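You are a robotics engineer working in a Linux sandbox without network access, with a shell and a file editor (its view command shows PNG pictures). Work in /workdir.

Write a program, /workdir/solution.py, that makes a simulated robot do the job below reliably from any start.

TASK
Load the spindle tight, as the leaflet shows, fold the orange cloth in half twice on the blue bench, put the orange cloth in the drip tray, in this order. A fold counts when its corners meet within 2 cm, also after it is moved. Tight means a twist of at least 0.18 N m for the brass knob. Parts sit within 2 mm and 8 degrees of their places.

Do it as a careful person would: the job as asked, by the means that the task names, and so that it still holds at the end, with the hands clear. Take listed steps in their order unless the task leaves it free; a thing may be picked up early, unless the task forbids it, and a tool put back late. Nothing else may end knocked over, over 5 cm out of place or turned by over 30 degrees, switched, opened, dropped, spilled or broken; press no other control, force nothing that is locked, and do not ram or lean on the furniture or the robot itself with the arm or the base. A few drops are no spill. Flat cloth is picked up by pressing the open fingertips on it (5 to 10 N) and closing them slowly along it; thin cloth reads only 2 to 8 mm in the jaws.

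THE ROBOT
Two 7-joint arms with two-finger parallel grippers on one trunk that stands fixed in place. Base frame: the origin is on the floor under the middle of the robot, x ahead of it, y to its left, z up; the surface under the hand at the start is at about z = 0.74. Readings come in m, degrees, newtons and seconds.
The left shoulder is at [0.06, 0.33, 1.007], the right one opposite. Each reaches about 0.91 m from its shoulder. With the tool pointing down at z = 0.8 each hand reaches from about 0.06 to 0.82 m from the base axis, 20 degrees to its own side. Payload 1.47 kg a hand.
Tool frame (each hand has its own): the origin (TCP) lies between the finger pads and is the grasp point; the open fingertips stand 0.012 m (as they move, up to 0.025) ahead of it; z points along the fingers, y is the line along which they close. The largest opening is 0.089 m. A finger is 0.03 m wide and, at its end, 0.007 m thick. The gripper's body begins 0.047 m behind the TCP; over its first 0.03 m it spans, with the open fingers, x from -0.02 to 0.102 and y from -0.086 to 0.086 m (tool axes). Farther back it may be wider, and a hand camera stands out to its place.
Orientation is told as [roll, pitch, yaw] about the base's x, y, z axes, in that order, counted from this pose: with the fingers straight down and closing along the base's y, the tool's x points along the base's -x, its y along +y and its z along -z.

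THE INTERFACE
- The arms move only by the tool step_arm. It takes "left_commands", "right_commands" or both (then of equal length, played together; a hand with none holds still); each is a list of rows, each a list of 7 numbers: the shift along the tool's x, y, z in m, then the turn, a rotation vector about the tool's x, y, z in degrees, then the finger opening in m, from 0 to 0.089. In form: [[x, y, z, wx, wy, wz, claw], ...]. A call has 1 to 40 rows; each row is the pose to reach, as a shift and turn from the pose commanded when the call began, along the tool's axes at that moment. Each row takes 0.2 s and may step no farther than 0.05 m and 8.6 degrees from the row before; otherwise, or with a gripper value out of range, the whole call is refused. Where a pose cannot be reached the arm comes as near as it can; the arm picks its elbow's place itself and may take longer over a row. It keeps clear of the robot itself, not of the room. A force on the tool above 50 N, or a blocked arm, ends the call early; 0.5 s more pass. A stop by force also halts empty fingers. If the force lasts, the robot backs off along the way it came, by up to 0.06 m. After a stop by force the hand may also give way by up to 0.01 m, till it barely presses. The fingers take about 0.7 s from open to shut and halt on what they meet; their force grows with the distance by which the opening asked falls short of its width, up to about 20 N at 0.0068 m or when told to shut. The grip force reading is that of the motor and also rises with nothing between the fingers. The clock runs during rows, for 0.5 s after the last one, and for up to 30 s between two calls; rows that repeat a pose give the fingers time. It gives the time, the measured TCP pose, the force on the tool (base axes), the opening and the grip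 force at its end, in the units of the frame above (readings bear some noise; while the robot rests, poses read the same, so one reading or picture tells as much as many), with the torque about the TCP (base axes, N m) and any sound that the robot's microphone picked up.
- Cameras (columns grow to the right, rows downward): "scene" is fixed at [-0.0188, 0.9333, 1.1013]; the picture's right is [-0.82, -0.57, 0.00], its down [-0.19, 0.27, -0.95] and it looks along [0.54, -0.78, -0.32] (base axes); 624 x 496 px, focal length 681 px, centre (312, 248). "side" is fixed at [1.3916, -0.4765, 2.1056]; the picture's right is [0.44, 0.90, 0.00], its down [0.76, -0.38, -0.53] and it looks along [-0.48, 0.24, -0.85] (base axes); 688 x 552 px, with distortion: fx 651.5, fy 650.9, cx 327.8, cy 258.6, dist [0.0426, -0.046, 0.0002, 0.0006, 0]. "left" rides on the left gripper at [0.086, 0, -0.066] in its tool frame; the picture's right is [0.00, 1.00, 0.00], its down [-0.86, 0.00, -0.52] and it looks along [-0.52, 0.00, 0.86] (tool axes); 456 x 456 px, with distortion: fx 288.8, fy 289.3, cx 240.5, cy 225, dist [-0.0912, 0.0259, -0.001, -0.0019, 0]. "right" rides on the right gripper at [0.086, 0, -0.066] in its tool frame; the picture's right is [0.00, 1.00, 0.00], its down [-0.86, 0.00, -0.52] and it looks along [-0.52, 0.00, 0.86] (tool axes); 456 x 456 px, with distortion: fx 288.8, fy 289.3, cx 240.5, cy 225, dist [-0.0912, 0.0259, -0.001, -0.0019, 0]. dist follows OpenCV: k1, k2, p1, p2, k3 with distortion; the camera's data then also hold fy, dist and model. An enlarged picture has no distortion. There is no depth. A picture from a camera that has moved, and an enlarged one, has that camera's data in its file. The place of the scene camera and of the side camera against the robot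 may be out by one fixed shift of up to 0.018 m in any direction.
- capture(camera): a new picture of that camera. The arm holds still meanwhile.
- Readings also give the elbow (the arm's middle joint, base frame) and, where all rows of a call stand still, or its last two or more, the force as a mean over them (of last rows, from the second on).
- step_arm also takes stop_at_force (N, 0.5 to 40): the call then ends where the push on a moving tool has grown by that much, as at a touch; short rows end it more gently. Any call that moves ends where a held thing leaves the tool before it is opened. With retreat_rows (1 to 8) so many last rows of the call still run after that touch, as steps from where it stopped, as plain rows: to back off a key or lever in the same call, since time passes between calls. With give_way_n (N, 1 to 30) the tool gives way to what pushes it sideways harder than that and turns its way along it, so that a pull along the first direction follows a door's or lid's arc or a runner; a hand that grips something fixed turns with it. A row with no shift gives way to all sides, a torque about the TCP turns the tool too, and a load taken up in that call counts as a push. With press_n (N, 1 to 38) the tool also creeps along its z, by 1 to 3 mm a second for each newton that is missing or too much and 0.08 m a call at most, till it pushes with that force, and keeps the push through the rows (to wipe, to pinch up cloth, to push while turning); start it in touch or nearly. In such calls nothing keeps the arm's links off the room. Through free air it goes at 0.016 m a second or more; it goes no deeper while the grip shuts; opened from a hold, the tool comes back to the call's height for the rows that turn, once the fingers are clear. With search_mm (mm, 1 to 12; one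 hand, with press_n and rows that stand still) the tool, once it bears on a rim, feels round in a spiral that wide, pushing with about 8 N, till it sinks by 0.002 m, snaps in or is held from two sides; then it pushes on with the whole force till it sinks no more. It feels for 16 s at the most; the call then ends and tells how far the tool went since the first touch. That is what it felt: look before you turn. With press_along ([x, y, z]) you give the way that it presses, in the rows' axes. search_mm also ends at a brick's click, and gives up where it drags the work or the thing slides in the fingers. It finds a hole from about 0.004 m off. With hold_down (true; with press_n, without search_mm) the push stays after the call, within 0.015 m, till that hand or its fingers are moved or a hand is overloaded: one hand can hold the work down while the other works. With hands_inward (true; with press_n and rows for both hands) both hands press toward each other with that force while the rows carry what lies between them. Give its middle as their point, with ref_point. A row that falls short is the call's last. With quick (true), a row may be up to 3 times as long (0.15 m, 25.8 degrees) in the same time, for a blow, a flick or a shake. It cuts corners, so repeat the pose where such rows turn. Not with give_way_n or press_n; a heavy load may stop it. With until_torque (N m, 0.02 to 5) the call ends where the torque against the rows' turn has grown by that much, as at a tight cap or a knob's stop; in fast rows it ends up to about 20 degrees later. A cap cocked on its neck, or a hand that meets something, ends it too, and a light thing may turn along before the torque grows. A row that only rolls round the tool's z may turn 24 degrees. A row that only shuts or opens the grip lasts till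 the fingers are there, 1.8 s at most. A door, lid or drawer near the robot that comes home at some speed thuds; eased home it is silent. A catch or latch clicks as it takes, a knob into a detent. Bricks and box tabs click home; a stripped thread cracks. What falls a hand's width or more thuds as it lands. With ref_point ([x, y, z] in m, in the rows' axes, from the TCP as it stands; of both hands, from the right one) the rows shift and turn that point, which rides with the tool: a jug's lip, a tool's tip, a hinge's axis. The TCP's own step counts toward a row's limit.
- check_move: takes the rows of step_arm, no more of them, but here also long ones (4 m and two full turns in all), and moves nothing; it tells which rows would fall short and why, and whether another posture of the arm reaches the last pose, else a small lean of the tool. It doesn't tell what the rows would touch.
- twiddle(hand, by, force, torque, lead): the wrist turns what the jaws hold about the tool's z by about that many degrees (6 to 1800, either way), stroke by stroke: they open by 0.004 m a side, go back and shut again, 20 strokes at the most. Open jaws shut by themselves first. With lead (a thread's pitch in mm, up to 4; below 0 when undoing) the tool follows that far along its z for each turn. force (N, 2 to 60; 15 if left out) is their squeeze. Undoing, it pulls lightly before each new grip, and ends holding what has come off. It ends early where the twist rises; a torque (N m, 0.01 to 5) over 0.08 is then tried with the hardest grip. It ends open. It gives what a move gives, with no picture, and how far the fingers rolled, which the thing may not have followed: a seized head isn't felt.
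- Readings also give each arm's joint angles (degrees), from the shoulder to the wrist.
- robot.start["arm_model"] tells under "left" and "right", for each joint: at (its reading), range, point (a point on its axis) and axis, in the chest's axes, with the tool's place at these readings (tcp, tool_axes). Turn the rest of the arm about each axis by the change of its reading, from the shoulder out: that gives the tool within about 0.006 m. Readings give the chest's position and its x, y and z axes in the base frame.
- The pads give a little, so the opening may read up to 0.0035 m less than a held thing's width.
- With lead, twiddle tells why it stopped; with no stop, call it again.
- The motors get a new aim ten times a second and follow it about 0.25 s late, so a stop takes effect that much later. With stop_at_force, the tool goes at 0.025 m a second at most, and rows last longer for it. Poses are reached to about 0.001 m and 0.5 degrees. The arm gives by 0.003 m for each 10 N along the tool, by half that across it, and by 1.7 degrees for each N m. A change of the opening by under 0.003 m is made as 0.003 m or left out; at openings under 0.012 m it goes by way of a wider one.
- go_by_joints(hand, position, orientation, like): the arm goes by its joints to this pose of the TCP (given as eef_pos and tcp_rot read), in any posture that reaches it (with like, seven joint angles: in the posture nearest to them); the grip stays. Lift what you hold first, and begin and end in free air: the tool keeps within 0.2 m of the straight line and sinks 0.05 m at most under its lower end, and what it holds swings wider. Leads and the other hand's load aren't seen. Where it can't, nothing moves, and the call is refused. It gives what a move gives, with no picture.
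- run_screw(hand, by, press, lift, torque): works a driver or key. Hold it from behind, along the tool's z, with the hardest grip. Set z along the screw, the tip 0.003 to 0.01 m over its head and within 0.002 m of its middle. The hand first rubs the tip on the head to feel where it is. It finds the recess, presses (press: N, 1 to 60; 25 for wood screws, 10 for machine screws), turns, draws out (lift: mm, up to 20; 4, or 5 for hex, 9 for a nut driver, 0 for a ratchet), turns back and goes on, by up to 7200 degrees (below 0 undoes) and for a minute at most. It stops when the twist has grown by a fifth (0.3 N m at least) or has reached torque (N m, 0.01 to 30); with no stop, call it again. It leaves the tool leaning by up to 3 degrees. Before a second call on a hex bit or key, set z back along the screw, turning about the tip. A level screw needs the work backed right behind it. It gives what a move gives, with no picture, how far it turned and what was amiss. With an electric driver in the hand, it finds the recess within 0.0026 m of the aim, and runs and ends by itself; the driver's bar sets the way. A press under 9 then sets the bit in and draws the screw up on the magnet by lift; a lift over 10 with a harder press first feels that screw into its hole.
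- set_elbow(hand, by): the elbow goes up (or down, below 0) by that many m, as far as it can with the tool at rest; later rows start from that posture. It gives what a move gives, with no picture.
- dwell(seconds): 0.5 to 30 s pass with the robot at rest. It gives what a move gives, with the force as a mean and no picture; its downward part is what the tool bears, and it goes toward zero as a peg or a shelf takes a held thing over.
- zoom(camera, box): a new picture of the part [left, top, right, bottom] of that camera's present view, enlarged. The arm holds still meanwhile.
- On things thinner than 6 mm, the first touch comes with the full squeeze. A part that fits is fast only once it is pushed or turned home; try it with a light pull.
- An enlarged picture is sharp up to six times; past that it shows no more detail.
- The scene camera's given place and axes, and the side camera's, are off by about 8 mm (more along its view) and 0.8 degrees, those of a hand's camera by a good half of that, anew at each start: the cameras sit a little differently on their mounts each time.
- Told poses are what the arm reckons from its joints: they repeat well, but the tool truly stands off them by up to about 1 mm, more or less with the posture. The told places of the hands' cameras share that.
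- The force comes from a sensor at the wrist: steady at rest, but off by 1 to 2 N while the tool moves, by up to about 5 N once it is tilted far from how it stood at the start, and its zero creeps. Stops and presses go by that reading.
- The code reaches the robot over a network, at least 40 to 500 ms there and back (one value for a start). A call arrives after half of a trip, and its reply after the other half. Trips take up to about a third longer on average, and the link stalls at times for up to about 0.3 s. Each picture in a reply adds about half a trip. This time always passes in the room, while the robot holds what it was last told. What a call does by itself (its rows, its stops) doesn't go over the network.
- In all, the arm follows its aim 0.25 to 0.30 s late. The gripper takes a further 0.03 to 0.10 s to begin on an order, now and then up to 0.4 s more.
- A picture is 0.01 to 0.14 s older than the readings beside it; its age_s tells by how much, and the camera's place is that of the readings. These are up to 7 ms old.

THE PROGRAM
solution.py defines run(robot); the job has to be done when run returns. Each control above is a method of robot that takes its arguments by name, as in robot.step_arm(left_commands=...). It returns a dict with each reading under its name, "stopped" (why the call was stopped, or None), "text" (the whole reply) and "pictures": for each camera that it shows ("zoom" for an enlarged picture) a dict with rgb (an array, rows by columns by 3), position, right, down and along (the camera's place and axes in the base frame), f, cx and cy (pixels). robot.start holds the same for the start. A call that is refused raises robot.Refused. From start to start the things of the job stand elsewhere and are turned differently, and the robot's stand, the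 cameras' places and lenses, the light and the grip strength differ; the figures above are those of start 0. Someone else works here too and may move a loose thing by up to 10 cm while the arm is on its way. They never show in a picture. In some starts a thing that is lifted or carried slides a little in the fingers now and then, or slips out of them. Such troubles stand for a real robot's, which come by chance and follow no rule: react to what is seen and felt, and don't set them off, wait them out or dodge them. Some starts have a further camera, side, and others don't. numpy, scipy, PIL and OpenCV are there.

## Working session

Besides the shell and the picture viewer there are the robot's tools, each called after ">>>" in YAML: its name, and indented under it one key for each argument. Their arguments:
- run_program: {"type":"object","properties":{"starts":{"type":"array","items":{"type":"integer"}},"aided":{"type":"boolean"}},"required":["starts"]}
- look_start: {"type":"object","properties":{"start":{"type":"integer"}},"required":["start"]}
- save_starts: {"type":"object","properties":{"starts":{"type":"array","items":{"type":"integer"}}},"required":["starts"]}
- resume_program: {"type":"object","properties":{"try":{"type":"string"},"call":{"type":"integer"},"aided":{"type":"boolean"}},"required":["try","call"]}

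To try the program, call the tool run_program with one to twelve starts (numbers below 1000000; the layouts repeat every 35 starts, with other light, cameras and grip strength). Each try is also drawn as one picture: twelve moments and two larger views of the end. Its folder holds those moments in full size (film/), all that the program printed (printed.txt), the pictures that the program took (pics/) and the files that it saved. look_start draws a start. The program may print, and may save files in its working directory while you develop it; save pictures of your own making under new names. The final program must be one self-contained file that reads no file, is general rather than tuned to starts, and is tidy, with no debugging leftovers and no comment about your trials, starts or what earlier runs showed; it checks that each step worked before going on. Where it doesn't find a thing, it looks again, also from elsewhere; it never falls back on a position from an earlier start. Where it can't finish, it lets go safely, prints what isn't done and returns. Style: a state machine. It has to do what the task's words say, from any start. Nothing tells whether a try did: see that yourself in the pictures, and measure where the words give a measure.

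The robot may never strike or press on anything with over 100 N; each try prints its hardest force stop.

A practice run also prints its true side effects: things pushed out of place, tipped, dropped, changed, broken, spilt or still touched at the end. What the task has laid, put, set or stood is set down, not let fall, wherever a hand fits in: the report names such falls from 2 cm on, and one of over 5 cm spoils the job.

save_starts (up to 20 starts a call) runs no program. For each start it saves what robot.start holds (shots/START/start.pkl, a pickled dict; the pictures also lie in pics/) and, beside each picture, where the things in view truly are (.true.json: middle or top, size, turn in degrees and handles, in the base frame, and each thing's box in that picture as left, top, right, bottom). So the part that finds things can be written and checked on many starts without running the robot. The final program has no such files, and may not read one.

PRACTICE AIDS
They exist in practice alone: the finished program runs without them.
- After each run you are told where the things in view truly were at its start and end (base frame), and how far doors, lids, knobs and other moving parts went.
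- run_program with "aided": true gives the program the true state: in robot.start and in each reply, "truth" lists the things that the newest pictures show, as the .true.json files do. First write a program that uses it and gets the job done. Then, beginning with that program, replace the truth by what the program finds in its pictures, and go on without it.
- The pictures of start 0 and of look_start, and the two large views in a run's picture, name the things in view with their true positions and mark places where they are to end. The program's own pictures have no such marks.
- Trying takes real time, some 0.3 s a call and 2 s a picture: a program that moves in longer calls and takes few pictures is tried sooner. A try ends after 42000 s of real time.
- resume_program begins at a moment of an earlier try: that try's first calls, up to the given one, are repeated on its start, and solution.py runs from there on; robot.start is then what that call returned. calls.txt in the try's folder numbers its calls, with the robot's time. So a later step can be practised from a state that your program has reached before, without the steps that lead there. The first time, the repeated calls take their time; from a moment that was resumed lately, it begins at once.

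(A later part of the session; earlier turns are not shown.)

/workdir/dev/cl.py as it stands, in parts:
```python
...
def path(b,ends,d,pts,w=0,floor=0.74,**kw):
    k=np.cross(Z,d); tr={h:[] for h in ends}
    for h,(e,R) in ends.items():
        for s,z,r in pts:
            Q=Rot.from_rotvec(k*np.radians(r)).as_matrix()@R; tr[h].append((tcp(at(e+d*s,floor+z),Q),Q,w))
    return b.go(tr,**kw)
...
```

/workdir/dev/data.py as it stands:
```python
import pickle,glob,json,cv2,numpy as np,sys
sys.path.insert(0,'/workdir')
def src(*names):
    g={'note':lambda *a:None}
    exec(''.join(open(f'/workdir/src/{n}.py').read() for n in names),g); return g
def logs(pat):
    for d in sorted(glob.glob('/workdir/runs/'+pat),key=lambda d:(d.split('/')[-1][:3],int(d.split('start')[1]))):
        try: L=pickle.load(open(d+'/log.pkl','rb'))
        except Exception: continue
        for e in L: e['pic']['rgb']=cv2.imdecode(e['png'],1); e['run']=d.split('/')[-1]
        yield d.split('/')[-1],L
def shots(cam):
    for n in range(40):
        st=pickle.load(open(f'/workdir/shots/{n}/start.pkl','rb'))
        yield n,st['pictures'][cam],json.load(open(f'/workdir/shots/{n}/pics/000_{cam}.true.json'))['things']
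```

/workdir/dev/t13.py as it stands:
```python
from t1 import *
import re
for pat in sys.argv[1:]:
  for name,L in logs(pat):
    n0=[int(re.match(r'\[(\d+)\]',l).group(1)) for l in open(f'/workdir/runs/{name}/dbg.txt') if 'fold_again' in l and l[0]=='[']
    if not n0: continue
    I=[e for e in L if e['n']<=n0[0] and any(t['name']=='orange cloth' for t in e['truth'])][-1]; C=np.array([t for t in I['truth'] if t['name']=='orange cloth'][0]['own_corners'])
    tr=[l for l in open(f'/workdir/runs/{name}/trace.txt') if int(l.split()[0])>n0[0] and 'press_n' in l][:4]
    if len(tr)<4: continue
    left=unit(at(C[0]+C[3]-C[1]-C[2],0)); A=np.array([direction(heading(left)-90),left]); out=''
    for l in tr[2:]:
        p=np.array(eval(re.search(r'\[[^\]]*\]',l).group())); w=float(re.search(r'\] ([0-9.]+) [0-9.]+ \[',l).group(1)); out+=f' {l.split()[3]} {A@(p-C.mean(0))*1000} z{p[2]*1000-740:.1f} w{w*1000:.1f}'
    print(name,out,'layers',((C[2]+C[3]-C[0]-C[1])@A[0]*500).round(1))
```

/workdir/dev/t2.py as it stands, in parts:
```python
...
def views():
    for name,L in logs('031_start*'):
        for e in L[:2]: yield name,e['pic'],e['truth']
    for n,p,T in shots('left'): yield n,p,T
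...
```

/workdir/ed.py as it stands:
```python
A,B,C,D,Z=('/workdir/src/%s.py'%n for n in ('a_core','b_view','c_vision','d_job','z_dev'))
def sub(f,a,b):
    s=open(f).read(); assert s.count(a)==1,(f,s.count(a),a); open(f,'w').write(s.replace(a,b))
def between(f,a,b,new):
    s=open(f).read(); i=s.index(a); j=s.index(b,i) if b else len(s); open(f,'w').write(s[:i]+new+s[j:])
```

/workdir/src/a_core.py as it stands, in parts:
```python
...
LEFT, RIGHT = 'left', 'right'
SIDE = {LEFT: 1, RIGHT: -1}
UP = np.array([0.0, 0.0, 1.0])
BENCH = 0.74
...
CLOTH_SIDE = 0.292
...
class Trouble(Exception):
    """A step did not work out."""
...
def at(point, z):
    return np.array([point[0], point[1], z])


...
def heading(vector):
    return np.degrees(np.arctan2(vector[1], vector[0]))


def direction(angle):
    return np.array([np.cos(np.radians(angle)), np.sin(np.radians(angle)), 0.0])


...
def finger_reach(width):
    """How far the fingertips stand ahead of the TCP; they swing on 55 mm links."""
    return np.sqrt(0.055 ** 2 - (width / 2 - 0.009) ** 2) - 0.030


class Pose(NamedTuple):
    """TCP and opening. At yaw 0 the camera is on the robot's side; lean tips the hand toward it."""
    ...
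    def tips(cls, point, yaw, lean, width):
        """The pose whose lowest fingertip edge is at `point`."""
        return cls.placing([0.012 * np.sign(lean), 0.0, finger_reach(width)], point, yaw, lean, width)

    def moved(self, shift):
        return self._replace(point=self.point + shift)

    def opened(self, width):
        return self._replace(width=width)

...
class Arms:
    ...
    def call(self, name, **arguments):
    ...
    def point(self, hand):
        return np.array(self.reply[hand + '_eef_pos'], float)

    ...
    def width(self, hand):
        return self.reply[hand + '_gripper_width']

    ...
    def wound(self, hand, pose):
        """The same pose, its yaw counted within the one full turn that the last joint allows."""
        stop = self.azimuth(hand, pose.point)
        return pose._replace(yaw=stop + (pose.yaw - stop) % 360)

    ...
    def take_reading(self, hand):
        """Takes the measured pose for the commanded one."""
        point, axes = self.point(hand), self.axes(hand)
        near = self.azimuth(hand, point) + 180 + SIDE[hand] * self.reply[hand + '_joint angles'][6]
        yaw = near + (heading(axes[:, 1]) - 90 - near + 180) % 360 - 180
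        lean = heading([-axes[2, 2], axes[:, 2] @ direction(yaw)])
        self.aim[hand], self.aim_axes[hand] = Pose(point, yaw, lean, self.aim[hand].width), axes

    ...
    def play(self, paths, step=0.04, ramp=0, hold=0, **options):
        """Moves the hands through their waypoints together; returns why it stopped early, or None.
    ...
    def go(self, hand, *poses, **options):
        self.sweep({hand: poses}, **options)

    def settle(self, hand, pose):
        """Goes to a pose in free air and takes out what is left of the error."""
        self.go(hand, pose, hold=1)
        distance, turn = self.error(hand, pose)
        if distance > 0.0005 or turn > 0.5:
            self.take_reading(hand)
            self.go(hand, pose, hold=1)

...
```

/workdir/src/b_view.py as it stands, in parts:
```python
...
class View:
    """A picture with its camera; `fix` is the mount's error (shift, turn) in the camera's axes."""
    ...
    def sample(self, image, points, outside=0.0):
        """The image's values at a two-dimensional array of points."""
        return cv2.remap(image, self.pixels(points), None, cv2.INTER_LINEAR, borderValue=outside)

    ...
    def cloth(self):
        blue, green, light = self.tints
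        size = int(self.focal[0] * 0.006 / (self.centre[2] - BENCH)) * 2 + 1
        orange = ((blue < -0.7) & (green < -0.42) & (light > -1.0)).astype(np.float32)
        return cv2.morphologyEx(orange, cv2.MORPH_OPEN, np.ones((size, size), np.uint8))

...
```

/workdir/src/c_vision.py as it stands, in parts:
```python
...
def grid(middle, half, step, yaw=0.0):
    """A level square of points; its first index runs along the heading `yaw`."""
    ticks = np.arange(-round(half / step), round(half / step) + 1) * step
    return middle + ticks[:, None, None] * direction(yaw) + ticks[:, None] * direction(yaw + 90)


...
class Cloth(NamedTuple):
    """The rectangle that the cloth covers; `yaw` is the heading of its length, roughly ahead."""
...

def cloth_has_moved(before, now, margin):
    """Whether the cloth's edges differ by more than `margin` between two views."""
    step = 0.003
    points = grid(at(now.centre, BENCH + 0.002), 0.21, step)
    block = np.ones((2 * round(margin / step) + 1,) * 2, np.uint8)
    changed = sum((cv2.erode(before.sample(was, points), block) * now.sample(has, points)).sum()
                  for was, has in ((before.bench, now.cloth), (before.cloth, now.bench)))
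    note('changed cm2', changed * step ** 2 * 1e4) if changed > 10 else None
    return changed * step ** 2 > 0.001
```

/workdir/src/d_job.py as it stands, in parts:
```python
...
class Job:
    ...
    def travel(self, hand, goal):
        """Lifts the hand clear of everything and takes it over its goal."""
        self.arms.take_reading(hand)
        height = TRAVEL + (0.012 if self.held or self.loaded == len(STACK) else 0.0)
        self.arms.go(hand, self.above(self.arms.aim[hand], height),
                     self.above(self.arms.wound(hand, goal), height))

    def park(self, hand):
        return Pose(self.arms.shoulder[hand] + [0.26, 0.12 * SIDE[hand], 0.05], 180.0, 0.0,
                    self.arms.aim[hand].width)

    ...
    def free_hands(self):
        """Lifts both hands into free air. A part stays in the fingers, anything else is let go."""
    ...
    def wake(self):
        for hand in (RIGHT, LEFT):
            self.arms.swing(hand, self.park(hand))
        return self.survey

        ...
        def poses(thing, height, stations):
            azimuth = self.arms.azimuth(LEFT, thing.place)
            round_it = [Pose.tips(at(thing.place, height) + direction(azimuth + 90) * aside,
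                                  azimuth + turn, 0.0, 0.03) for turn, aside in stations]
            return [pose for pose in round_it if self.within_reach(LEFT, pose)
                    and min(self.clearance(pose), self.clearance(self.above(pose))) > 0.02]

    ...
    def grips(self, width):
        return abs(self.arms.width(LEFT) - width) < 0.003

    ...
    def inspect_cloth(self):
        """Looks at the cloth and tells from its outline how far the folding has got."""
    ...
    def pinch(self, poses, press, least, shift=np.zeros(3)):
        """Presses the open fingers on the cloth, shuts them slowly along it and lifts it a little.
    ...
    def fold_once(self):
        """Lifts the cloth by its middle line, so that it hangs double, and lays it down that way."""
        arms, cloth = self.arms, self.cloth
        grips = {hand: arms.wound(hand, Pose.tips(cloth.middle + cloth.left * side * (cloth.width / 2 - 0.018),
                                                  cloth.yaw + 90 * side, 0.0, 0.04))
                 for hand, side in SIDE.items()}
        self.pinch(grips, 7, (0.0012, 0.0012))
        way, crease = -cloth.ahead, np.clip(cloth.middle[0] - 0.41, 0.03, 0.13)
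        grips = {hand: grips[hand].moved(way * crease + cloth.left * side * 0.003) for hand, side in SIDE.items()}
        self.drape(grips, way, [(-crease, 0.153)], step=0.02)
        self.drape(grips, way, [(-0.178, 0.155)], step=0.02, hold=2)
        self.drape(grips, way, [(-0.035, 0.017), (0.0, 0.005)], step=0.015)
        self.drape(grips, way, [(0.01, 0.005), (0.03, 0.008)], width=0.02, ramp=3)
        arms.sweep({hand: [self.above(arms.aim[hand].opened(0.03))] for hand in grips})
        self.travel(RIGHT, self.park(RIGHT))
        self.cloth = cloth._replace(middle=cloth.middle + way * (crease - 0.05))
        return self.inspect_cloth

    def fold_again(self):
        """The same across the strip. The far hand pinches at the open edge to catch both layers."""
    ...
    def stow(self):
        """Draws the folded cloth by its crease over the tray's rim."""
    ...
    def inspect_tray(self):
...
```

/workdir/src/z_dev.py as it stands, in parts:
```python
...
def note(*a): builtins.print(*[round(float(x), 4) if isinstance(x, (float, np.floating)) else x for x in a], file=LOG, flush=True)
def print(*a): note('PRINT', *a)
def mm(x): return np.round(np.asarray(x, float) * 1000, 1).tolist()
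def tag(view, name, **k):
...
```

View /workdir/v.png

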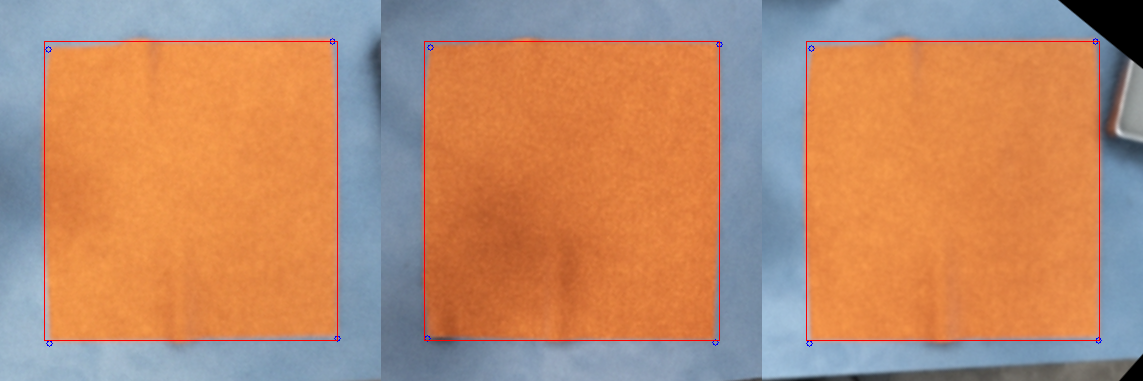

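```bash
cd /workdir && cat > dev/t16.py <<'E'
from t1 import *
def across(view, middle, yaw):
    points = grid(middle + UP * 0.002, 0.18, 0.001, yaw)[:, 170:191]
    w = view.sample(view.cloth, points)
    return (points * w[..., None]).sum((0, 1)) / w.sum(), w.sum(0).mean()
for pat in sys.argv[1:]:
 for name,L in logs(pat):
    out=name
    for e in [e for e in L if e.get('tag')=='cloth' and e['cloth']]:
        v=View(e['pic'],e['fix']); c=Cloth(*e['cloth']); T=[t for t in e['truth'] if t['name']=='orange cloth']
        if not T or e['cam']=='right': continue
        C=np.array(T[0]['own_corners'])
        if c.length>0.25:
            out+=' flat'
            for s,(a,b) in ((1,(0,3)),(-1,(1,2))):
                m,l=across(v,c.middle+c.left*s*(c.width/2-0.018),c.yaw); out+=f' {(m-(C[a]+C[b])/2)@c.ahead*1000:.1f}/{l:.0f}'
        elif c.width>0.25 and 'strip' not in out:
            out+=' strip'
            for s in (1,-1): out+=f' {across(v,c.middle+c.left*s*(c.width/2-0.018),c.yaw)[1]:.0f}'
            for s in (1,-1):
                m,l=across(v,c.middle+c.ahead*s*(c.length/2-0.018),c.yaw+90); out+=f' {(m-C.mean(0))@c.left*1000:.1f}({(m-c.middle)@c.left*1000:.1f})/{l:.0f}'
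    print(out)
E
python3 dev/t16.py '03[69]*' '040*'; python3 dev/t13.py '03[6-9]*' '040*'
```

```text
036_start0 flat 1.8/292 1.1/296 strip 146 146 -0.2(0.1)/297 -0.2(0.0)/299
036_start3 flat 0.8/293 -0.8/296 strip 147 149 0.8(0.4)/297 0.3(-0.1)/300
036_start4 flat 9.0/276 2.8/291 flat 0.9/293 0.1/297 strip 147 149 -0.3(0.4)/298 -0.8(-0.1)/299
036_start5 flat 2.0/294 1.5/297 flat 3.3/291 0.2/296 strip 147 149 0.5(0.4)/297 -0.0(-0.1)/299
036_start6 flat 3.1/294 1.0/297 strip 147 149 0.2(-0.4)/298 0.9(0.4)/300
036_start13 flat 41.4/208 -0.8/295 flat 0.6/293 0.0/297 strip 147 147 1.1(-0.1)/298 1.2(-0.0)/299
039_start0
039_start3 flat 1.6/293 -0.2/296 strip 147 149 0.9(0.6)/297 -0.1(-0.3)/299
039_start13 flat 39.6/212 0.1/296 flat 1.2/294 0.0/296 strip 148 149 1.3(-0.6)/297 2.1(0.3)/299
039_start16 strip 116 83 -26.3(0.9)/292 -3.7(23.5)/108
039_start21 flat 3.0/292 1.3/297 flat 2.2/291 1.4/296 strip 147 147 -0.7(-0.0)/298 -0.6(0.1)/299
039_start30
040_start0 flat 2.5/292 1.2/295 strip 155 147 -1.1(-1.5)/285 0.9(0.5)/296
040_start16 flat 1.1/291 1.8/295 strip 147 149 1.7(0.4)/298 1.0(-0.3)/301
040_start21 flat 2.3/292 1.6/296 flat 2.3/292 1.3/296 strip 146 149 -1.0(-0.2)/299 -1.2(-0.3)/301
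040_start25
040_start27 flat 1.7/292 0.8/295 strip 147 148 0.8(-0.0)/297 0.5(-0.3)/300
040_start30 flat 1.7/292 1.7/296 strip 147 149 0.3(0.5)/296 -0.9(-0.7)/301
036_start0  l [-136.7    1.2] z29.1 w4.1 r [-6.2 -0.3] z29.7 w2.4 layers -0.2
036_start3  l [-136.4    1.7] z27.4 w3.6 r [-7.5  0.9] z30.3 w5.2 layers 1.3
036_start4  l [-137.1   -0.5] z29.1 w3.6 r [-7.4 -0.2] z29.5 w5.2 layers 0.2
036_start5  l [-134.8    1.3] z29.4 w3.4 r [-6.8 -0.4] z30.0 w6.1 layers 1.1
036_start6  l [-135.     1.7] z28.8 w4.0 r [-4.6  1.3] z29.6 w5.3 layers 0.8
038_start0  l [-131.4   -2.3] z28.8 w4.1 r [-2.2  1.2] z27.6 w6.5 layers 0.3
038_start1  l [-130.2   -2.4] z29.1 w3.6 r [-8.3  1.9] z27.4 w5.2 layers -1.4
038_start4  l [-132.1   -2.9] z29.1 w3.6 r [-8.3  0.8] z26.8 w5.6 layers 1.3
038_start5  l [-132.2   -1.7] z29.0 w4.6 r [-4.1  1.1] z27.2 w5.7 layers 0.6
038_start10  l [-131.2   -1.6] z29.0 w4.0 r [-3.2  0.9] z27.8 w6.0 layers 0.6
038_start15  l [-131.3   -3.1] z29.1 w3.5 r [1.8 0.7] z27.4 w4.5 layers -0.0
038_start16  l [-131.8   -1.8] z29.3 w3.6 r [2.5 2.7] z27.8 w3.9 layers 0.4
038_start21  l [-130.6   -3.2] z29.2 w4.3 r [-8.8  1.5] z27.3 w4.8 layers 2.1
038_start25  l [-131.6   -3.4] z29.5 w3.9 r [1.9 1.7] z26.7 w5.7 layers 0.6
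038_start29  l [-133.2   -1.1] z28.8 w4.1 r [-3.2  1.3] z27.7 w5.9 layers 1.0
038_start33  l [-130.3   -2.1] z29.0 w3.6 r [-2.5  1.1] z27.4 w5.5 layers 1.0
039_start3  l [-132.1    1. ] z27.4 w4.0 r [-3.1  3.1] z27.7 w5.6 layers 1.3
039_start13  l [-3.1  2.5] z27.3 w5.3 r [-132.2    7.3] z29.5 w5.0 layers 1.3
039_start21  l [-130.8   -0.4] z29.5 w4.8 r [-3.4  1.6] z27.3 w3.2 layers 0.6
040_start0  l [-121.9    0.5] z29.4 w3.6 r [6.1 4.3] z27.0 w1.7 layers -13.4
040_start16  l [-130.1    1.6] z29.3 w4.8 r [-2.5  4.1] z27.6 w5.3 layers 1.8
040_start21  l [-129.6   -2.7] z29.3 w3.6 r [-1.8  2.2] z27.0 w2.4 layers -0.9
040_start27  l [-132.3    1.7] z28.6 w4.1 r [-2.9  3.8] z27.4 w5.3 layers 1.5
040_start30  l [-130.1    0.2] z29.0 w4.0 r [-1.1  3.3] z27.3 w5.3 layers 2.9
```

```bash
cd /workdir && grep -n "fold_again\|pinch\|cloth \[\|plan" runs/040_start21/dbg.txt | cut -c1-170 | head -50; grep press_n runs/040_start21/trace.txt | tail -72 | cut -c1-170 | awk 'NR<=8 || NR>62'
```

```text
43:cloth [ 0.482 -0.182] yaw -3 size [299.5, 294.0] own [[-152, 143], [-149, -145], [149, -143], [142, 141]] near 288 far 415
44:cloth [ 0.482 -0.183] yaw -3 size [299.2, 293.7] own [[-152, 143], [-149, -145], [150, -142], [142, 142]] near 288 far 415
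46:pinch [0.0029, 0.0024]
48:cloth [ 0.462 -0.185] yaw -7 size [149.5, 300.4] own [[68, 151], [70, -144], [67, -148], [69, 144]] near 7 far 299
49:[243] fold_again 566.7
50:plan ['left', 'right'] 0.0 6
51:pinch [0.0036, 0.0024]
52:PRINT fold_again: the fingers did not catch the cloth
55:cloth [ 0.464 -0.185] yaw -5 size [149.2, 294.1] own [[67, 150], [68, -145], [68, -146], [68, 142]] near 8 far 296
56:[262] fold_again 616.1
57:plan ['left', 'right'] 0.0 6
58:pinch [0.0036, 0.0024]
59:PRINT fold_again: the fingers did not catch the cloth
62:cloth [ 0.465 -0.183] yaw -4 size [149.0, 293.1] own [[68, 150], [70, -144], [70, -144], [67, 142]] near 8 far 295
63:[281] fold_again 663.6
64:plan ['left', 'right'] 0.0 6
65:pinch [0.0032, 0.0024]
66:PRINT fold_again: the fingers did not catch the cloth
69:cloth [ 0.467 -0.183] yaw -2 size [149.7, 293.3] own [[69, 151], [68, -145], [68, -145], [68, 143]] near 8 far 296
70:[300] fold_again 724.0
71:plan ['left', 'right'] 0.0 6
72:pinch [0.004, 0.0024]
73:PRINT fold_again: the fingers did not catch the cloth
76:cloth [ 0.47  -0.184] yaw 0 size [148.5, 294.0] own [[69, 150], [69, -143], [70, -143], [68, 143]] near 7 far 293
77:[319] fold_again 776.6
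78:plan ['left', 'right'] 0.0 6
79:pinch [0.0048, 0.0024]
80:PRINT fold_again: the fingers did not catch the cloth
83:cloth [ 0.472 -0.185] yaw 2 size [150.5, 292.1] own [[67, 151], [67, -145], [68, -145], [67, 143]] near 8 far 296
84:[338] fold_again 830.7
85:plan ['left', 'right'] 0.0 6
86:pinch [0.0048, 0.0029]
87:PRINT fold_again: the fingers did not catch the cloth
90:cloth [ 0.475 -0.186] yaw 3 size [148.2, 294.5] own [[70, 150], [70, -144], [71, -144], [68, 143]] near 7 far 293
91:[357] fold_again 882.5
92:plan ['left', 'right'] 0.0 6
94:pinch [0.0036, 0.0024]
95:PRINT fold_again: the fingers did not catch the cloth
98:cloth [ 0.479 -0.186] yaw 4 size [149.4, 292.8] own [[68, 151], [69, -145], [69, -144], [67, 143]] near 8 far 296
99:[377] fold_again 935.7
100:plan ['left', 'right'] 0.0 6
101:pinch [0.0043, 0.0029]
102:PRINT fold_again: the fingers did not catch the cloth
105:cloth [ 0.482 -0.187] yaw 5 size [148.3, 295.4] own [[70, 151], [70, -143], [70, -143], [68, 144]] near 7 far 294
106:[396] fold_again 987.0
107:plan ['left', 'right'] 0.0 6
108:pinch [0.004, 0.0024]
109:PRINT fold_again: the fingers did not catch the cloth
113:cloth [ 0.483 -0.187] yaw 7 size [151.0, 290.1] own [[66, 151], [67, -144], [68, -145], [65, 144]] near 7 far 296
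114:[415] fold_again 1041.6
196 322.8 step_arm l 20 {'press_n': 4} [0.5818, 0.0779, 0.8839] [-0.2, -0.1, 164.6] [-4.1, 2.1, 3.7] 0.026 27.6 [0, 29, 32, 96, -17, 60, 22] 
197 327.7 step_arm l 20 {'press_n': 4} [0.5817, 0.078, 0.8833] [0.1, -0.1, 14.6] [-3.4, 3.0, 3.1] 0.026 27.5 [-18, 39, 56, 95, -35, 65, -118] 
233 521.1 step_arm l 7 {'press_n': 7} [0.491, -0.0557, 0.7657] [-0.2, 0.1, 86.4] [-1.0, 0.8, 8.2] 0.0404 0.7 [37, 36, 5, 102, -5, 42, -49] 
233 521.1 step_arm r 7 {'press_n': 7} [0.4749, -0.3115, 0.7658] [0.0, 0.2, -93.5] [-1.1, -0.5, 6.3] 0.0396 0.7 [0, 12, 2, 140, -1, 27, -84] 
234 545.9 step_arm l 14 {'press_n': 7} [0.4915, -0.0562, 0.7662] [-0.5, -0.3, 86.5] [-0.5, -0.4, 7.1] 0.0029 11.2 [37, 36, 5, 102, -5, 42, -48] 
234 545.9 step_arm r 14 {'press_n': 7} [0.4753, -0.3108, 0.7662] [0.2, -0.2, -93.8] [-1.4, -0.5, 8.1] 0.0024 27.8 [0, 12, 2, 140, -1, 27, -82] 
253 587.0 step_arm l 7 {'press_n': 9} [0.401, -0.1791, 0.7687] [-0.1, -18.1, -6.4] [1.4, 0.7, 8.5] 0.04 1.3 [48, 38, 12, 103, -39, 35, -98] 
253 587.0 step_arm r 7 {'press_n': 9} [0.5281, -0.1906, 0.7668] [0.1, 0.0, 173.2] [-2.6, 0.0, 9.3] 0.04 0.4 [-11, 25, 28, 124, -20, 35, 38] 
426 1072.6 step_arm l 14 {'press_n': 9} [0.4229, -0.197, 0.7689] [-0.9, -18.2, 7.7] [1.5, 0.5, 9.8] 0.0036 22.6 [46, 44, 18, 91, -42, 45, -85] 
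426 1072.6 step_arm r 14 {'press_n': 9} [0.5503, -0.1759, 0.7674] [0.1, 0.3, -172.5] [-1.3, -0.4, 9.2] 0.0029 8.8 [-12, 30, 30, 118, -24, 38, 26] 
427 1075.9 step_arm l 10 {'press_n': 9} [0.4238, -0.1962, 0.7669] [-0.8, -18.0, 7.8] [0.8, 1.9, 10.6] 0.04 2.4 [45, 44, 18, 91, -42, 45, -85] 
427 1075.9 step_arm r 10 {'press_n': 9} [0.5503, -0.1759, 0.7663] [0.0, 0.1, -172.3] [-1.3, -0.1, 8.8] 0.04 0.6 [-12, 30, 30, 118, -24, 38, 26] 
444 1116.0 step_arm l 7 {'press_n': 9} [0.4244, -0.1969, 0.7687] [-0.3, -18.0, 8.6] [0.4, 2.5, 10.4] 0.0404 2.1 [44, 45, 19, 90, -43, 47, -84] 
444 1116.0 step_arm r 7 {'press_n': 9} [0.5511, -0.1756, 0.7664] [0.0, 0.2, -171.4] [-1.3, -0.7, 9.3] 0.0396 0.6 [-12, 30, 30, 118, -24, 38, 26] 
445 1125.8 step_arm l 14 {'press_n': 9} [0.4255, -0.1974, 0.7692] [-0.9, -18.0, 8.3] [1.8, 2.0, 9.8] 0.0043 5.3 [44, 45, 19, 90, -43, 46, -84] 
445 1125.8 step_arm r 14 {'press_n': 9} [0.5514, -0.1753, 0.7676] [0.0, 0.5, -171.5] [-1.5, -0.5, 8.9] 0.0043 3.9 [-12, 30, 30, 118, -24, 38, 26] 
463 1171.3 step_arm r 7 {'press_n': 4} [0.4954, -0.2346, 0.7676] [-0.2, 0.2, -174.7] [-0.9, -0.6, 3.2] 0.04 0.5 [-29, 22, 40, 133, -26, 32, 26] 
464 1175.0 step_arm r 14 {'press_n': 4} [0.4937, -0.2147, 0.768] [-0.1, 0.2, -174.5] [-0.5, -1.2, 5.3] 0.006 13.7 [-27, 22, 40, 132, -26, 33, 28] 
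```

```bash
cd /workdir && cat > /tmp/e1.py <<'E'
import sys; sys.path.insert(0,'/workdir')
from ed import *
sub(C,'''def cloth_has_moved(''','''def cloth_across(view, point, yaw):
    """The middle and the length of the cloth along the line through a point."""
    step = 0.001
    points = grid(at(point, BENCH + 0.002), 0.18, step, yaw)[:, 170:191]
    cover = view.sample(view.cloth, points)
    return at(np.tensordot(cover, points) / max(cover.sum(), 1.0), BENCH), cover.mean(1).sum() * step


def cloth_has_moved(''')
sub(D,'''        grips = {hand: arms.wound(hand, Pose.tips(cloth.middle + cloth.left * side * (cloth.width / 2 - 0.018),
                                                  cloth.yaw + 90 * side, 0.0, 0.04))
                 for hand, side in SIDE.items()}
''','''        grips = {}
        for hand, side in SIDE.items():
            middle, length = cloth_across(self.views[0], cloth.middle + cloth.left * side * (cloth.width / 2 - 0.018),
                                          cloth.yaw)
            if abs(length - CLOTH_SIDE) > 0.015:
                raise Trouble('an edge of the cloth is hidden or rucked')
            grips[hand] = arms.wound(hand, Pose.tips(middle - cloth.ahead * 0.0015, cloth.yaw + 90 * side, 0.0, 0.04))
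''')
E
python3 /tmp/e1.py; cat > src/s_pinch2.py <<'E'
def true_strip(job):
    r = job.arms.call('capture', camera='scene'); T = [t for t in r['truth'] if t['name'] == 'orange cloth']
    if not T: T = [t for t in job.arms.call('capture', camera='right')['truth'] if t['name'] == 'orange cloth']
    return np.array(T[0]['own_corners'])
def START(job):
    arms = job.arms; job.wake(); job.tight = True; job.loaded = 7; G = globals()
    C = np.array([t for t in arms.robot.start['truth'] if t['name'] == 'orange cloth'][0]['own_corners'])
    yaw = (heading(C[2] + C[3] - C[0] - C[1]) + 45) % 90 - 45
    job.cloth = c = Cloth(at(C.mean(0), BENCH), yaw, 0.298, 0.294); k0 = int(arms.robot.start['pictures']['left']['rgb'].sum())
    def across(view, p, yaw):
        m = (C[0] + C[3]) / 2 if (p - c.middle) @ c.left > 0 else (C[1] + C[2]) / 2
        return p + c.ahead * ((m - p) @ c.ahead + 0.0015), 0.295
    G['cloth_has_moved'] = lambda *a: False; G['cloth_across'] = across; job.eyes.look = lambda h: None; job.views = [None]
    job.fold_once()
    S = [(.010, .04), (.016, .03), (.022, .04), (.010, .054), (.016, .04), (.010, .03), (0.03, 0.04), (.016, .054)]
    for k in range(8):
        inset, w = S[(k + k0) % 8]; C = true_strip(job)
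        a, b = C[np.argsort(C[:, 1])[[0, 1]]].mean(0), C[np.argsort(C[:, 1])[[2, 3]]].mean(0); yaw = heading(b - a) - 90
        edge = at(C.mean(0), BENCH) + direction(yaw) * 0.006 + direction(yaw + 90) * 0.002
        P = {RIGHT: arms.wound(RIGHT, Pose.tips(edge - direction(yaw) * inset, yaw + 180, 0.0, w))}
        job.travel(LEFT, job.park(LEFT)) if k == 0 else None
        job.travel(RIGHT, P[RIGHT]) if k == 0 else None
        arms.settle(RIGHT, P[RIGHT].moved(UP * 0.012))
        arms.play({h: [arms.aim[h]] for h in P}, hold=6, press_n=9); z = arms.point(RIGHT)[2]
        if arms.play({h: [arms.aim[h].opened(0.0)] for h in P}, ramp=12, hold=2, press_n=9): arms.play({h: [arms.aim[h].opened(0.0)] for h in P}, hold=2)
        note('R', mm(inset), mm(w), mm(arms.width(RIGHT)), mm(z - BENCH - finger_reach(w)), mm((C[2] + C[3] - C[0] - C[1]) @ direction(yaw) / 2))
        arms.play({h: [arms.aim[h].opened(w)] for h in P}, ramp=8, hold=2, press_n=9)
        arms.take_reading(RIGHT); arms.go(RIGHT, arms.aim[RIGHT].moved(UP * 0.04))
E
./bld a_core b_view c_vision d_job z_dev s_pinch2
```

```text
(no output)
```

>>> run_program:
  starts: [21,56,91,0,27,35]
  aided: true

```text
start 21: the program ran to its end; ended at 184 s after 76 calls; force stops 0; side effects: none; picture: runs/041_start21/film.png
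truly, at the start (base frame, m): dipping spindle middle [0.578, 0.078, 0.795], turned -85.0 degrees; white spacer middle [0.424, 0.077, 0.747], turned -66.0 degrees; large stator middle [0.587, 0.183, 0.75], turned -30.0 degrees; white spacer middle [0.549, 0.334, 0.747], turned 18.0 degrees; medium stator middle [0.496, 0.217, 0.748], turned -167.0 degrees; white spacer middle [0.561, 0.242, 0.747], turned 39.0 degrees; small stator middle [0.384, 0.285, 0.747], turned -23.0 degrees; brass knob middle [0.391, 0.225, 0.751], turned -39.0 degrees; orange cloth middle [0.48, -0.182, 0.741], its own corners [[0.338, -0.031, 0.741], [0.325, -0.319, 0.741], [0.623, -0.333, 0.741], [0.632, -0.049, 0.741]], 100% lying open; blue bench top [0.65, -0.15, 0.74], turned -90.0 degrees; drip tray top [0.6, -0.472, 0.744], turned -106.0 degrees; leaflet middle [0.809, 0.112, 0.873], turned -97.0 degrees
truly, at the end (base frame, m): dipping spindle middle [0.578, 0.078, 0.795], turned -85.0 degrees; white spacer middle [0.424, 0.077, 0.747], turned -66.0 degrees; large stator middle [0.587, 0.183, 0.75], turned -30.0 degrees; white spacer middle [0.549, 0.334, 0.747], turned 18.0 degrees; medium stator middle [0.496, 0.217, 0.748], turned -167.0 degrees; white spacer middle [0.561, 0.242, 0.747], turned 39.0 degrees; small stator middle [0.384, 0.285, 0.747], turned -23.0 degrees; brass knob middle [0.391, 0.225, 0.751], turned -39.0 degrees; orange cloth middle [0.511, -0.177, 0.742], its own corners [[0.588, -0.039, 0.741], [0.576, -0.322, 0.741], [0.582, -0.316, 0.742], [0.586, -0.045, 0.743]], 51% lying open; blue bench top [0.65, -0.15, 0.74], turned -90.0 degrees; drip tray top [0.6, -0.472, 0.744], turned -106.0 degrees; drip tray middle [0.6, -0.472, 0.75], turned -106.0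 degrees; leaflet middle [0.809, 0.112, 0.873], turned -97.0 degrees

start 56: the program ran to its end; ended at 187 s after 75 calls; force stops 0; side effects: none; picture: runs/041_start56/film.png
truly, at the start (base frame, m): dipping spindle middle [0.578, 0.078, 0.795], turned -85.0 degrees; white spacer middle [0.424, 0.077, 0.747], turned -66.0 degrees; large stator middle [0.587, 0.183, 0.75], turned -30.0 degrees; white spacer middle [0.549, 0.334, 0.747], turned 18.0 degrees; medium stator middle [0.496, 0.217, 0.748], turned -167.0 degrees; white spacer middle [0.561, 0.242, 0.747], turned 39.0 degrees; small stator middle [0.384, 0.285, 0.747], turned -23.0 degrees; brass knob middle [0.391, 0.225, 0.751], turned -39.0 degrees; orange cloth middle [0.48, -0.182, 0.741], its own corners [[0.338, -0.031, 0.741], [0.325, -0.319, 0.741], [0.623, -0.333, 0.741], [0.632, -0.049, 0.741]], 100% lying open; blue bench top [0.65, -0.15, 0.74], turned -90.0 degrees; drip tray top [0.6, -0.472, 0.744], turned -106.0 degrees; leaflet middle [0.809, 0.112, 0.873], turned -97.0 degrees
truly, at the end (base frame, m): dipping spindle middle [0.578, 0.078, 0.795], turned -85.0 degrees; white spacer middle [0.424, 0.077, 0.747], turned -66.0 degrees; large stator middle [0.587, 0.183, 0.75], turned -30.0 degrees; white spacer middle [0.549, 0.334, 0.747], turned 18.0 degrees; medium stator middle [0.496, 0.217, 0.748], turned -167.0 degrees; white spacer middle [0.561, 0.242, 0.747], turned 39.0 degrees; small stator middle [0.384, 0.285, 0.747], turned -23.0 degrees; brass knob middle [0.391, 0.225, 0.751], turned -39.0 degrees; orange cloth middle [0.495, -0.176, 0.742], its own corners [[0.568, -0.033, 0.741], [0.565, -0.319, 0.741], [0.567, -0.317, 0.742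], [0.567, -0.04, 0.743]], 50% lying open; blue bench top [0.65, -0.15, 0.74], turned -90.0 degrees; drip tray top [0.6, -0.472, 0.744], turned -106.0 degrees; drip tray middle [0.6, -0.472, 0.75], turned -106.0 degrees; leaflet middle [0.809, 0.112, 0.873], turned -97.0 degrees

start 91: the program ran to its end; ended at 185 s after 76 calls; force stops 0; side effects: none; picture: runs/041_start91/film.png
truly, at the start (base frame, m): dipping spindle middle [0.578, 0.078, 0.795], turned -85.0 degrees; white spacer middle [0.424, 0.077, 0.747], turned -66.0 degrees; large stator middle [0.587, 0.183, 0.75], turned -30.0 degrees; white spacer middle [0.549, 0.334, 0.747], turned 18.0 degrees; medium stator middle [0.496, 0.217, 0.748], turned -167.0 degrees; white spacer middle [0.561, 0.242, 0.747], turned 39.0 degrees; small stator middle [0.384, 0.285, 0.747], turned -23.0 degrees; brass knob middle [0.391, 0.225, 0.751], turned -39.0 degrees; orange cloth middle [0.48, -0.182, 0.741], its own corners [[0.338, -0.031, 0.741], [0.325, -0.319, 0.741], [0.623, -0.333, 0.741], [0.632, -0.049, 0.741]], 100% lying open; blue bench top [0.65, -0.15, 0.74], turned -90.0 degrees; drip tray top [0.6, -0.472, 0.744], turned -106.0 degrees; leaflet middle [0.809, 0.112, 0.873], turned -97.0 degrees
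truly, at the end (base frame, m): dipping spindle middle [0.578, 0.078, 0.795], turned -85.0 degrees; white spacer middle [0.424, 0.077, 0.747], turned -66.0 degrees; large stator middle [0.587, 0.183, 0.75], turned -30.0 degrees; white spacer middle [0.549, 0.334, 0.747], turned 18.0 degrees; medium stator middle [0.496, 0.217, 0.748], turned -167.0 degrees; white spacer middle [0.561, 0.242, 0.747], turned 39.0 degrees; small stator middle [0.384, 0.285, 0.747], turned -23.0 degrees; brass knob middle [0.391, 0.225, 0.751], turned -39.0 degrees; orange cloth middle [0.508, -0.175, 0.742], its own corners [[0.584, -0.037, 0.741], [0.574, -0.319, 0.741], [0.578, -0.315, 0.742], [0.583, -0.043, 0.743]], 49% lying open; blue bench top [0.65, -0.15, 0.74], turned -90.0 degrees; drip tray top [0.6, -0.472, 0.744], turned -106.0 degrees; drip tray middle [0.6, -0.472, 0.75], turned -106.0 degrees; leaflet middle [0.809, 0.112, 0.873], turned -97.0 degrees

start 0: the program ran to its end; ended at 177 s after 76 calls; force stops 0; side effects: none; picture: runs/041_start0/film.png
truly, at the start (base frame, m): dipping spindle middle [0.558, 0.13, 0.795], turned -176.0 degrees; white spacer middle [0.641, 0.12, 0.747], turned -160.0 degrees; large stator middle [0.415, 0.253, 0.75], turned 59.0 degrees; white spacer middle [0.626, 0.206, 0.747], turned 55.0 degrees; medium stator middle [0.47, 0.134, 0.748], turned 82.0 degrees; white spacer middle [0.566, 0.404, 0.747], turned -103.0 degrees; small stator middle [0.426, 0.331, 0.747], turned -12.0 degrees; brass knob middle [0.355, 0.401, 0.751], turned -77.0 degrees; orange cloth middle [0.455, -0.135, 0.741], its own corners [[0.314, 0.017, 0.741], [0.299, -0.271, 0.741], [0.596, -0.287, 0.741], [0.608, -0.003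, 0.741]], 100% lying open; blue bench top [0.6, -0.1, 0.74], turned -90.0 degrees; drip tray top [0.495, -0.453, 0.744], turned -82.0 degrees; leaflet middle [0.816, 0.261, 0.873], turned -89.0 degrees; drip tray middle [0.495, -0.453, 0.75], turned -82.0 degrees
truly, at the end (base frame, m): dipping spindle middle [0.558, 0.13, 0.795], turned -176.0 degrees; white spacer middle [0.641, 0.12, 0.747], turned -160.0 degrees; large stator middle [0.415, 0.253, 0.75], turned 59.0 degrees; white spacer middle [0.626, 0.206, 0.747], turned 55.0 degrees; medium stator middle [0.47, 0.134, 0.748], turned 82.0 degrees; white spacer middle [0.566, 0.404, 0.747], turned -103.0 degrees; small stator middle [0.426, 0.331, 0.747], turned -12.0 degrees; brass knob middle [0.355, 0.401, 0.751], turned -77.0 degrees; orange cloth middle [0.514, -0.13, 0.743], its own corners [[0.59, 0.013, 0.741], [0.573, -0.279, 0.741], [0.584, -0.266, 0.742], [0.596, -0.005, 0.743]], 50% lying open; blue bench top [0.6, -0.1, 0.74], turned -90.0 degrees; drip tray top [0.495, -0.453, 0.744], turned -82.0 degrees; drip tray middle [0.495, -0.453, 0.75], turned -82.0 degrees

start 27: the program ran to its end; ended at 189 s after 76 calls; force stops 0; side effects: none; picture: runs/041_start27/film.png
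truly, at the start (base frame, m): dipping spindle middle [0.676, 0.163, 0.795], turned 7.0 degrees; white spacer middle [0.591, 0.142, 0.747], turned -60.0 degrees; large stator middle [0.395, 0.397, 0.75], turned 116.0 degrees; white spacer middle [0.487, 0.371, 0.747], turned 74.0 degrees; medium stator middle [0.407, 0.284, 0.748], turned -122.0 degrees; white spacer middle [0.391, 0.164, 0.747], turned -64.0 degrees; small stator middle [0.727, 0.354, 0.747], turned -7.0 degrees; brass knob middle [0.552, 0.256, 0.751], turned -96.0 degrees; orange cloth middle [0.469, -0.026, 0.741], its own corners [[0.315, 0.113, 0.741], [0.325, -0.175, 0.741], [0.623, -0.165, 0.741], [0.61, 0.118, 0.741]], 100% lying open; blue bench top [0.65, -0.05, 0.74], turned -90.0 degrees; drip tray top [0.472, -0.414, 0.744], turned -72.0 degrees; drip tray middle [0.472, -0.414, 0.75], turned -72.0 degrees
truly, at the end (base frame, m): dipping spindle middle [0.676, 0.163, 0.795], turned 7.0 degrees; white spacer middle [0.591, 0.142, 0.747], turned -60.0 degrees; large stator middle [0.395, 0.397, 0.75], turned 116.0 degrees; white spacer middle [0.487, 0.371, 0.747], turned 74.0 degrees; medium stator middle [0.407, 0.284, 0.748], turned -122.0 degrees; white spacer middle [0.391, 0.164, 0.747], turned -64.0 degrees; small stator middle [0.727, 0.354, 0.747], turned -7.0 degrees; brass knob middle [0.552, 0.256, 0.751], turned -96.0 degrees; orange cloth middle [0.506, -0.021, 0.742], its own corners [[0.567, 0.128, 0.741], [0.585, -0.158, 0.741], [0.587, -0.155, 0.742], [0.575, 0.11, 0.743]], 50% lying open; blue bench top [0.65, -0.05, 0.74], turned -90.0 degrees; drip tray top [0.472, -0.414, 0.744], turned -72.0 degrees; leaflet middle [0.867, 0.245, 0.873], turned -89.0 degrees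; drip tray middle [0.472, -0.414, 0.75], turned -72.0 degrees

start 35: the program ran to its end; ended at 180 s after 75 calls; force stops 0; side effects: none; picture: runs/041_start35/film.png
truly, at the start (base frame, m): dipping spindle middle [0.558, 0.13, 0.795], turned -176.0 degrees; white spacer middle [0.641, 0.12, 0.747], turned -160.0 degrees; large stator middle [0.415, 0.253, 0.75], turned 59.0 degrees; white spacer middle [0.626, 0.206, 0.747], turned 55.0 degrees; medium stator middle [0.47, 0.134, 0.748], turned 82.0 degrees; white spacer middle [0.566, 0.404, 0.747], turned -103.0 degrees; small stator middle [0.426, 0.331, 0.747], turned -12.0 degrees; brass knob middle [0.355, 0.401, 0.751], turned -77.0 degrees; orange cloth middle [0.455, -0.135, 0.741], its own corners [[0.314, 0.017, 0.741], [0.299, -0.271, 0.741], [0.596, -0.287, 0.741], [0.608, -0.003, 0.741]], 100% lying open; blue bench top [0.6, -0.1, 0.74], turned -90.0 degrees; drip tray top [0.495, -0.453, 0.744], turned -82.0 degrees; leaflet middle [0.816, 0.261, 0.873], turned -89.0 degrees; drip tray middle [0.495, -0.453, 0.75], turned -82.0 degrees
truly, at the end (base frame, m): dipping spindle middle [0.558, 0.13, 0.795], turned -176.0 degrees; white spacer middle [0.641, 0.12, 0.747], turned -160.0 degrees; large stator middle [0.415, 0.253, 0.75], turned 59.0 degrees; white spacer middle [0.626, 0.206, 0.747], turned 55.0 degrees; medium stator middle [0.47, 0.134, 0.748], turned 82.0 degrees; white spacer middle [0.566, 0.404, 0.747], turned -103.0 degrees; small stator middle [0.426, 0.331, 0.747], turned -12.0 degrees; brass knob middle [0.355, 0.401, 0.751], turned -77.0 degrees; orange cloth middle [0.506, -0.131, 0.743], its own corners [[0.555, 0.021, 0.741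], [0.595, -0.262, 0.741], [0.604, -0.247, 0.741], [0.563, 0.003, 0.743]], 50% lying open; blue bench top [0.6, -0.1, 0.74], turned -90.0 degrees; drip tray top [0.495, -0.453, 0.744], turned -82.0 degrees; drip tray middle [0.495, -0.453, 0.75], turned -82.0 degrees; leaflet middle [0.816, 0.261, 0.873], turned -89.0 degrees
```

```bash
cd /workdir; for d in runs/041_*; do echo "${d##*start}: $(grep '^R\|^pinch\|rror' $d/dbg.txt | sed 's/^R //; s/\.0 / /g' | tr '\n' ';')"; done
```

```text
0: pinch [0.0024, 0.0024];16 30 4.1 2.7 1.6;22 40 3.1 2.5 0.6;10 54 4.3 2.5 1.2;16 40 2.9 2.8 1.1;10 30 2.4 2.5 1.1;30 40 4.1 2.8 2.1;16 54 4.1 2.5 8.1;10 40 4.8 2.6 8.1;
21: pinch [0.0024, 0.0024];16 30 4.3 2.6 2.0;22 40 5.6 2.7 1.0;10 54 4.8 2.6 1.1;16 40 6 2.6 0.0;10 30 4.8 2.7 1.0;30 40 5.6 2.6 1.0;16 54 4 2.8 3.0;10 40 1.9 2.7 2.5;
27: pinch [0.0024, 0.0029];16 54 6.5 2.9 1.8;10 40 3.6 2.8 1.8;16 30 2.4 2.6 2.3;22 40 2.4 2.6 1.4;10 54 4.1 2.6 3.3;16 40 2.9 2.9 2.3;10 30 2.4 2.9 4.2;30 40 10.8 2.8 3.7;
35: pinch [0.0024, 0.0024];30 40 5.3 2 2.1;16 54 6.5 1.8 1.6;10 40 2.4 1.8 1.5;16 30 2.9 2.1 1.6;22 40 4 2 1.5;10 54 3.2 1.5 5.9;16 40 2.9 1.9 6.9;10 30 4 2 7.4;
56: pinch [0.0027, 0.0024];10 30 4.4 2.8 1.6;30 40 5.1 2.9 1.6;16 54 8.2 2.8 1.1;10 40 4.4 2.8 0.5;16 30 2.7 2.9 0.0;22 40 4.4 2.8 0.0;10 54 4.8 3 0.5;16 40 4.8 2.8 1.0;
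91: pinch [0.0023, 0.0023];16 30 3.9 2.7 1.1;22 40 5.1 2.5 0.6;10 54 5.5 2.4 0.7;16 40 5.5 2.5 0.6;10 30 5.9 2.6 0.6;30 40 7.4 2.6 0.1;16 54 4.3 2.5 1.1;10 40 3.5 2.8 0.6;
```

```bash
cd /workdir && cat > src/s_pinch3.py <<'E'
def true_strip(job):
    r = job.arms.call('capture', camera='scene'); T = [t for t in r['truth'] if t['name'] == 'orange cloth']
    if not T: T = [t for t in job.arms.call('capture', camera='right')['truth'] if t['name'] == 'orange cloth']
    return np.array(T[0]['own_corners'])
def START(job):
    arms = job.arms; job.wake(); job.tight = True; job.loaded = 7; G = globals()
    C = np.array([t for t in arms.robot.start['truth'] if t['name'] == 'orange cloth'][0]['own_corners'])
    yaw = (heading(C[2] + C[3] - C[0] - C[1]) + 45) % 90 - 45
    job.cloth = c = Cloth(at(C.mean(0), BENCH), yaw, 0.298, 0.294); k0 = int(arms.robot.start['pictures']['left']['rgb'].sum())
    def across(view, p, yaw):
        m = (C[0] + C[3]) / 2 if (p - c.middle) @ c.left > 0 else (C[1] + C[2]) / 2
        return p + c.ahead * ((m - p) @ c.ahead + 0.0015), 0.295
    look = job.eyes.look; G['cloth_has_moved'] = lambda *a: False; G['cloth_across'] = across; job.eyes.look = lambda h: None; job.views = [None]
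    job.fold_once(); pinch = job.pinch
    for k in range(4):
        C = true_strip(job)
        a, b = C[np.argsort(C[:, 1])[[0, 1]]].mean(0), C[np.argsort(C[:, 1])[[2, 3]]].mean(0); yaw = heading(b - a) - 90
        job.cloth = Cloth(at(C.mean(0), BENCH) - direction(yaw) * 0.069, yaw, 0.15, 0.299)
        def p2(poses, press, least):
            far = list(poses)[1]; poses[far] = poses[far].opened(0.04 if k < 3 else 0.056); pinch(poses, press, (0, 0))
            v = look(far); tag(v, 'under', pose=tuple(poses[far]), w=arms.width(far))
            if k < 3:
                arms.play({h: [arms.aim[h].moved(-UP * 0.014)] for h in poses}, step=0.01)
                arms.play({h: [arms.aim[h]] for h in poses}, hold=4, press_n=press)
                arms.play({h: [arms.aim[h].opened(p.width)] for h, p in poses.items()}, ramp=8, hold=2, press_n=press)
                raise Trouble('again')
            arms.play({h: [arms.aim[h].moved(UP * 0.02)] for h in poses}, step=0.018, hold=1); tag(look(far), 'under2')
        job.pinch = p2
        try: job.fold_again(); break
        except Trouble as t: note(t); job.free_hands()
    job.pinch = pinch; job.eyes.look = look; job.folds = 2
    if job.inspect_cloth().__name__ == 'stow': job.stow(); job.inspect_tray()
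E
./bld a_core b_view c_vision d_job z_dev s_pinch3
```

```text
(no output)
```

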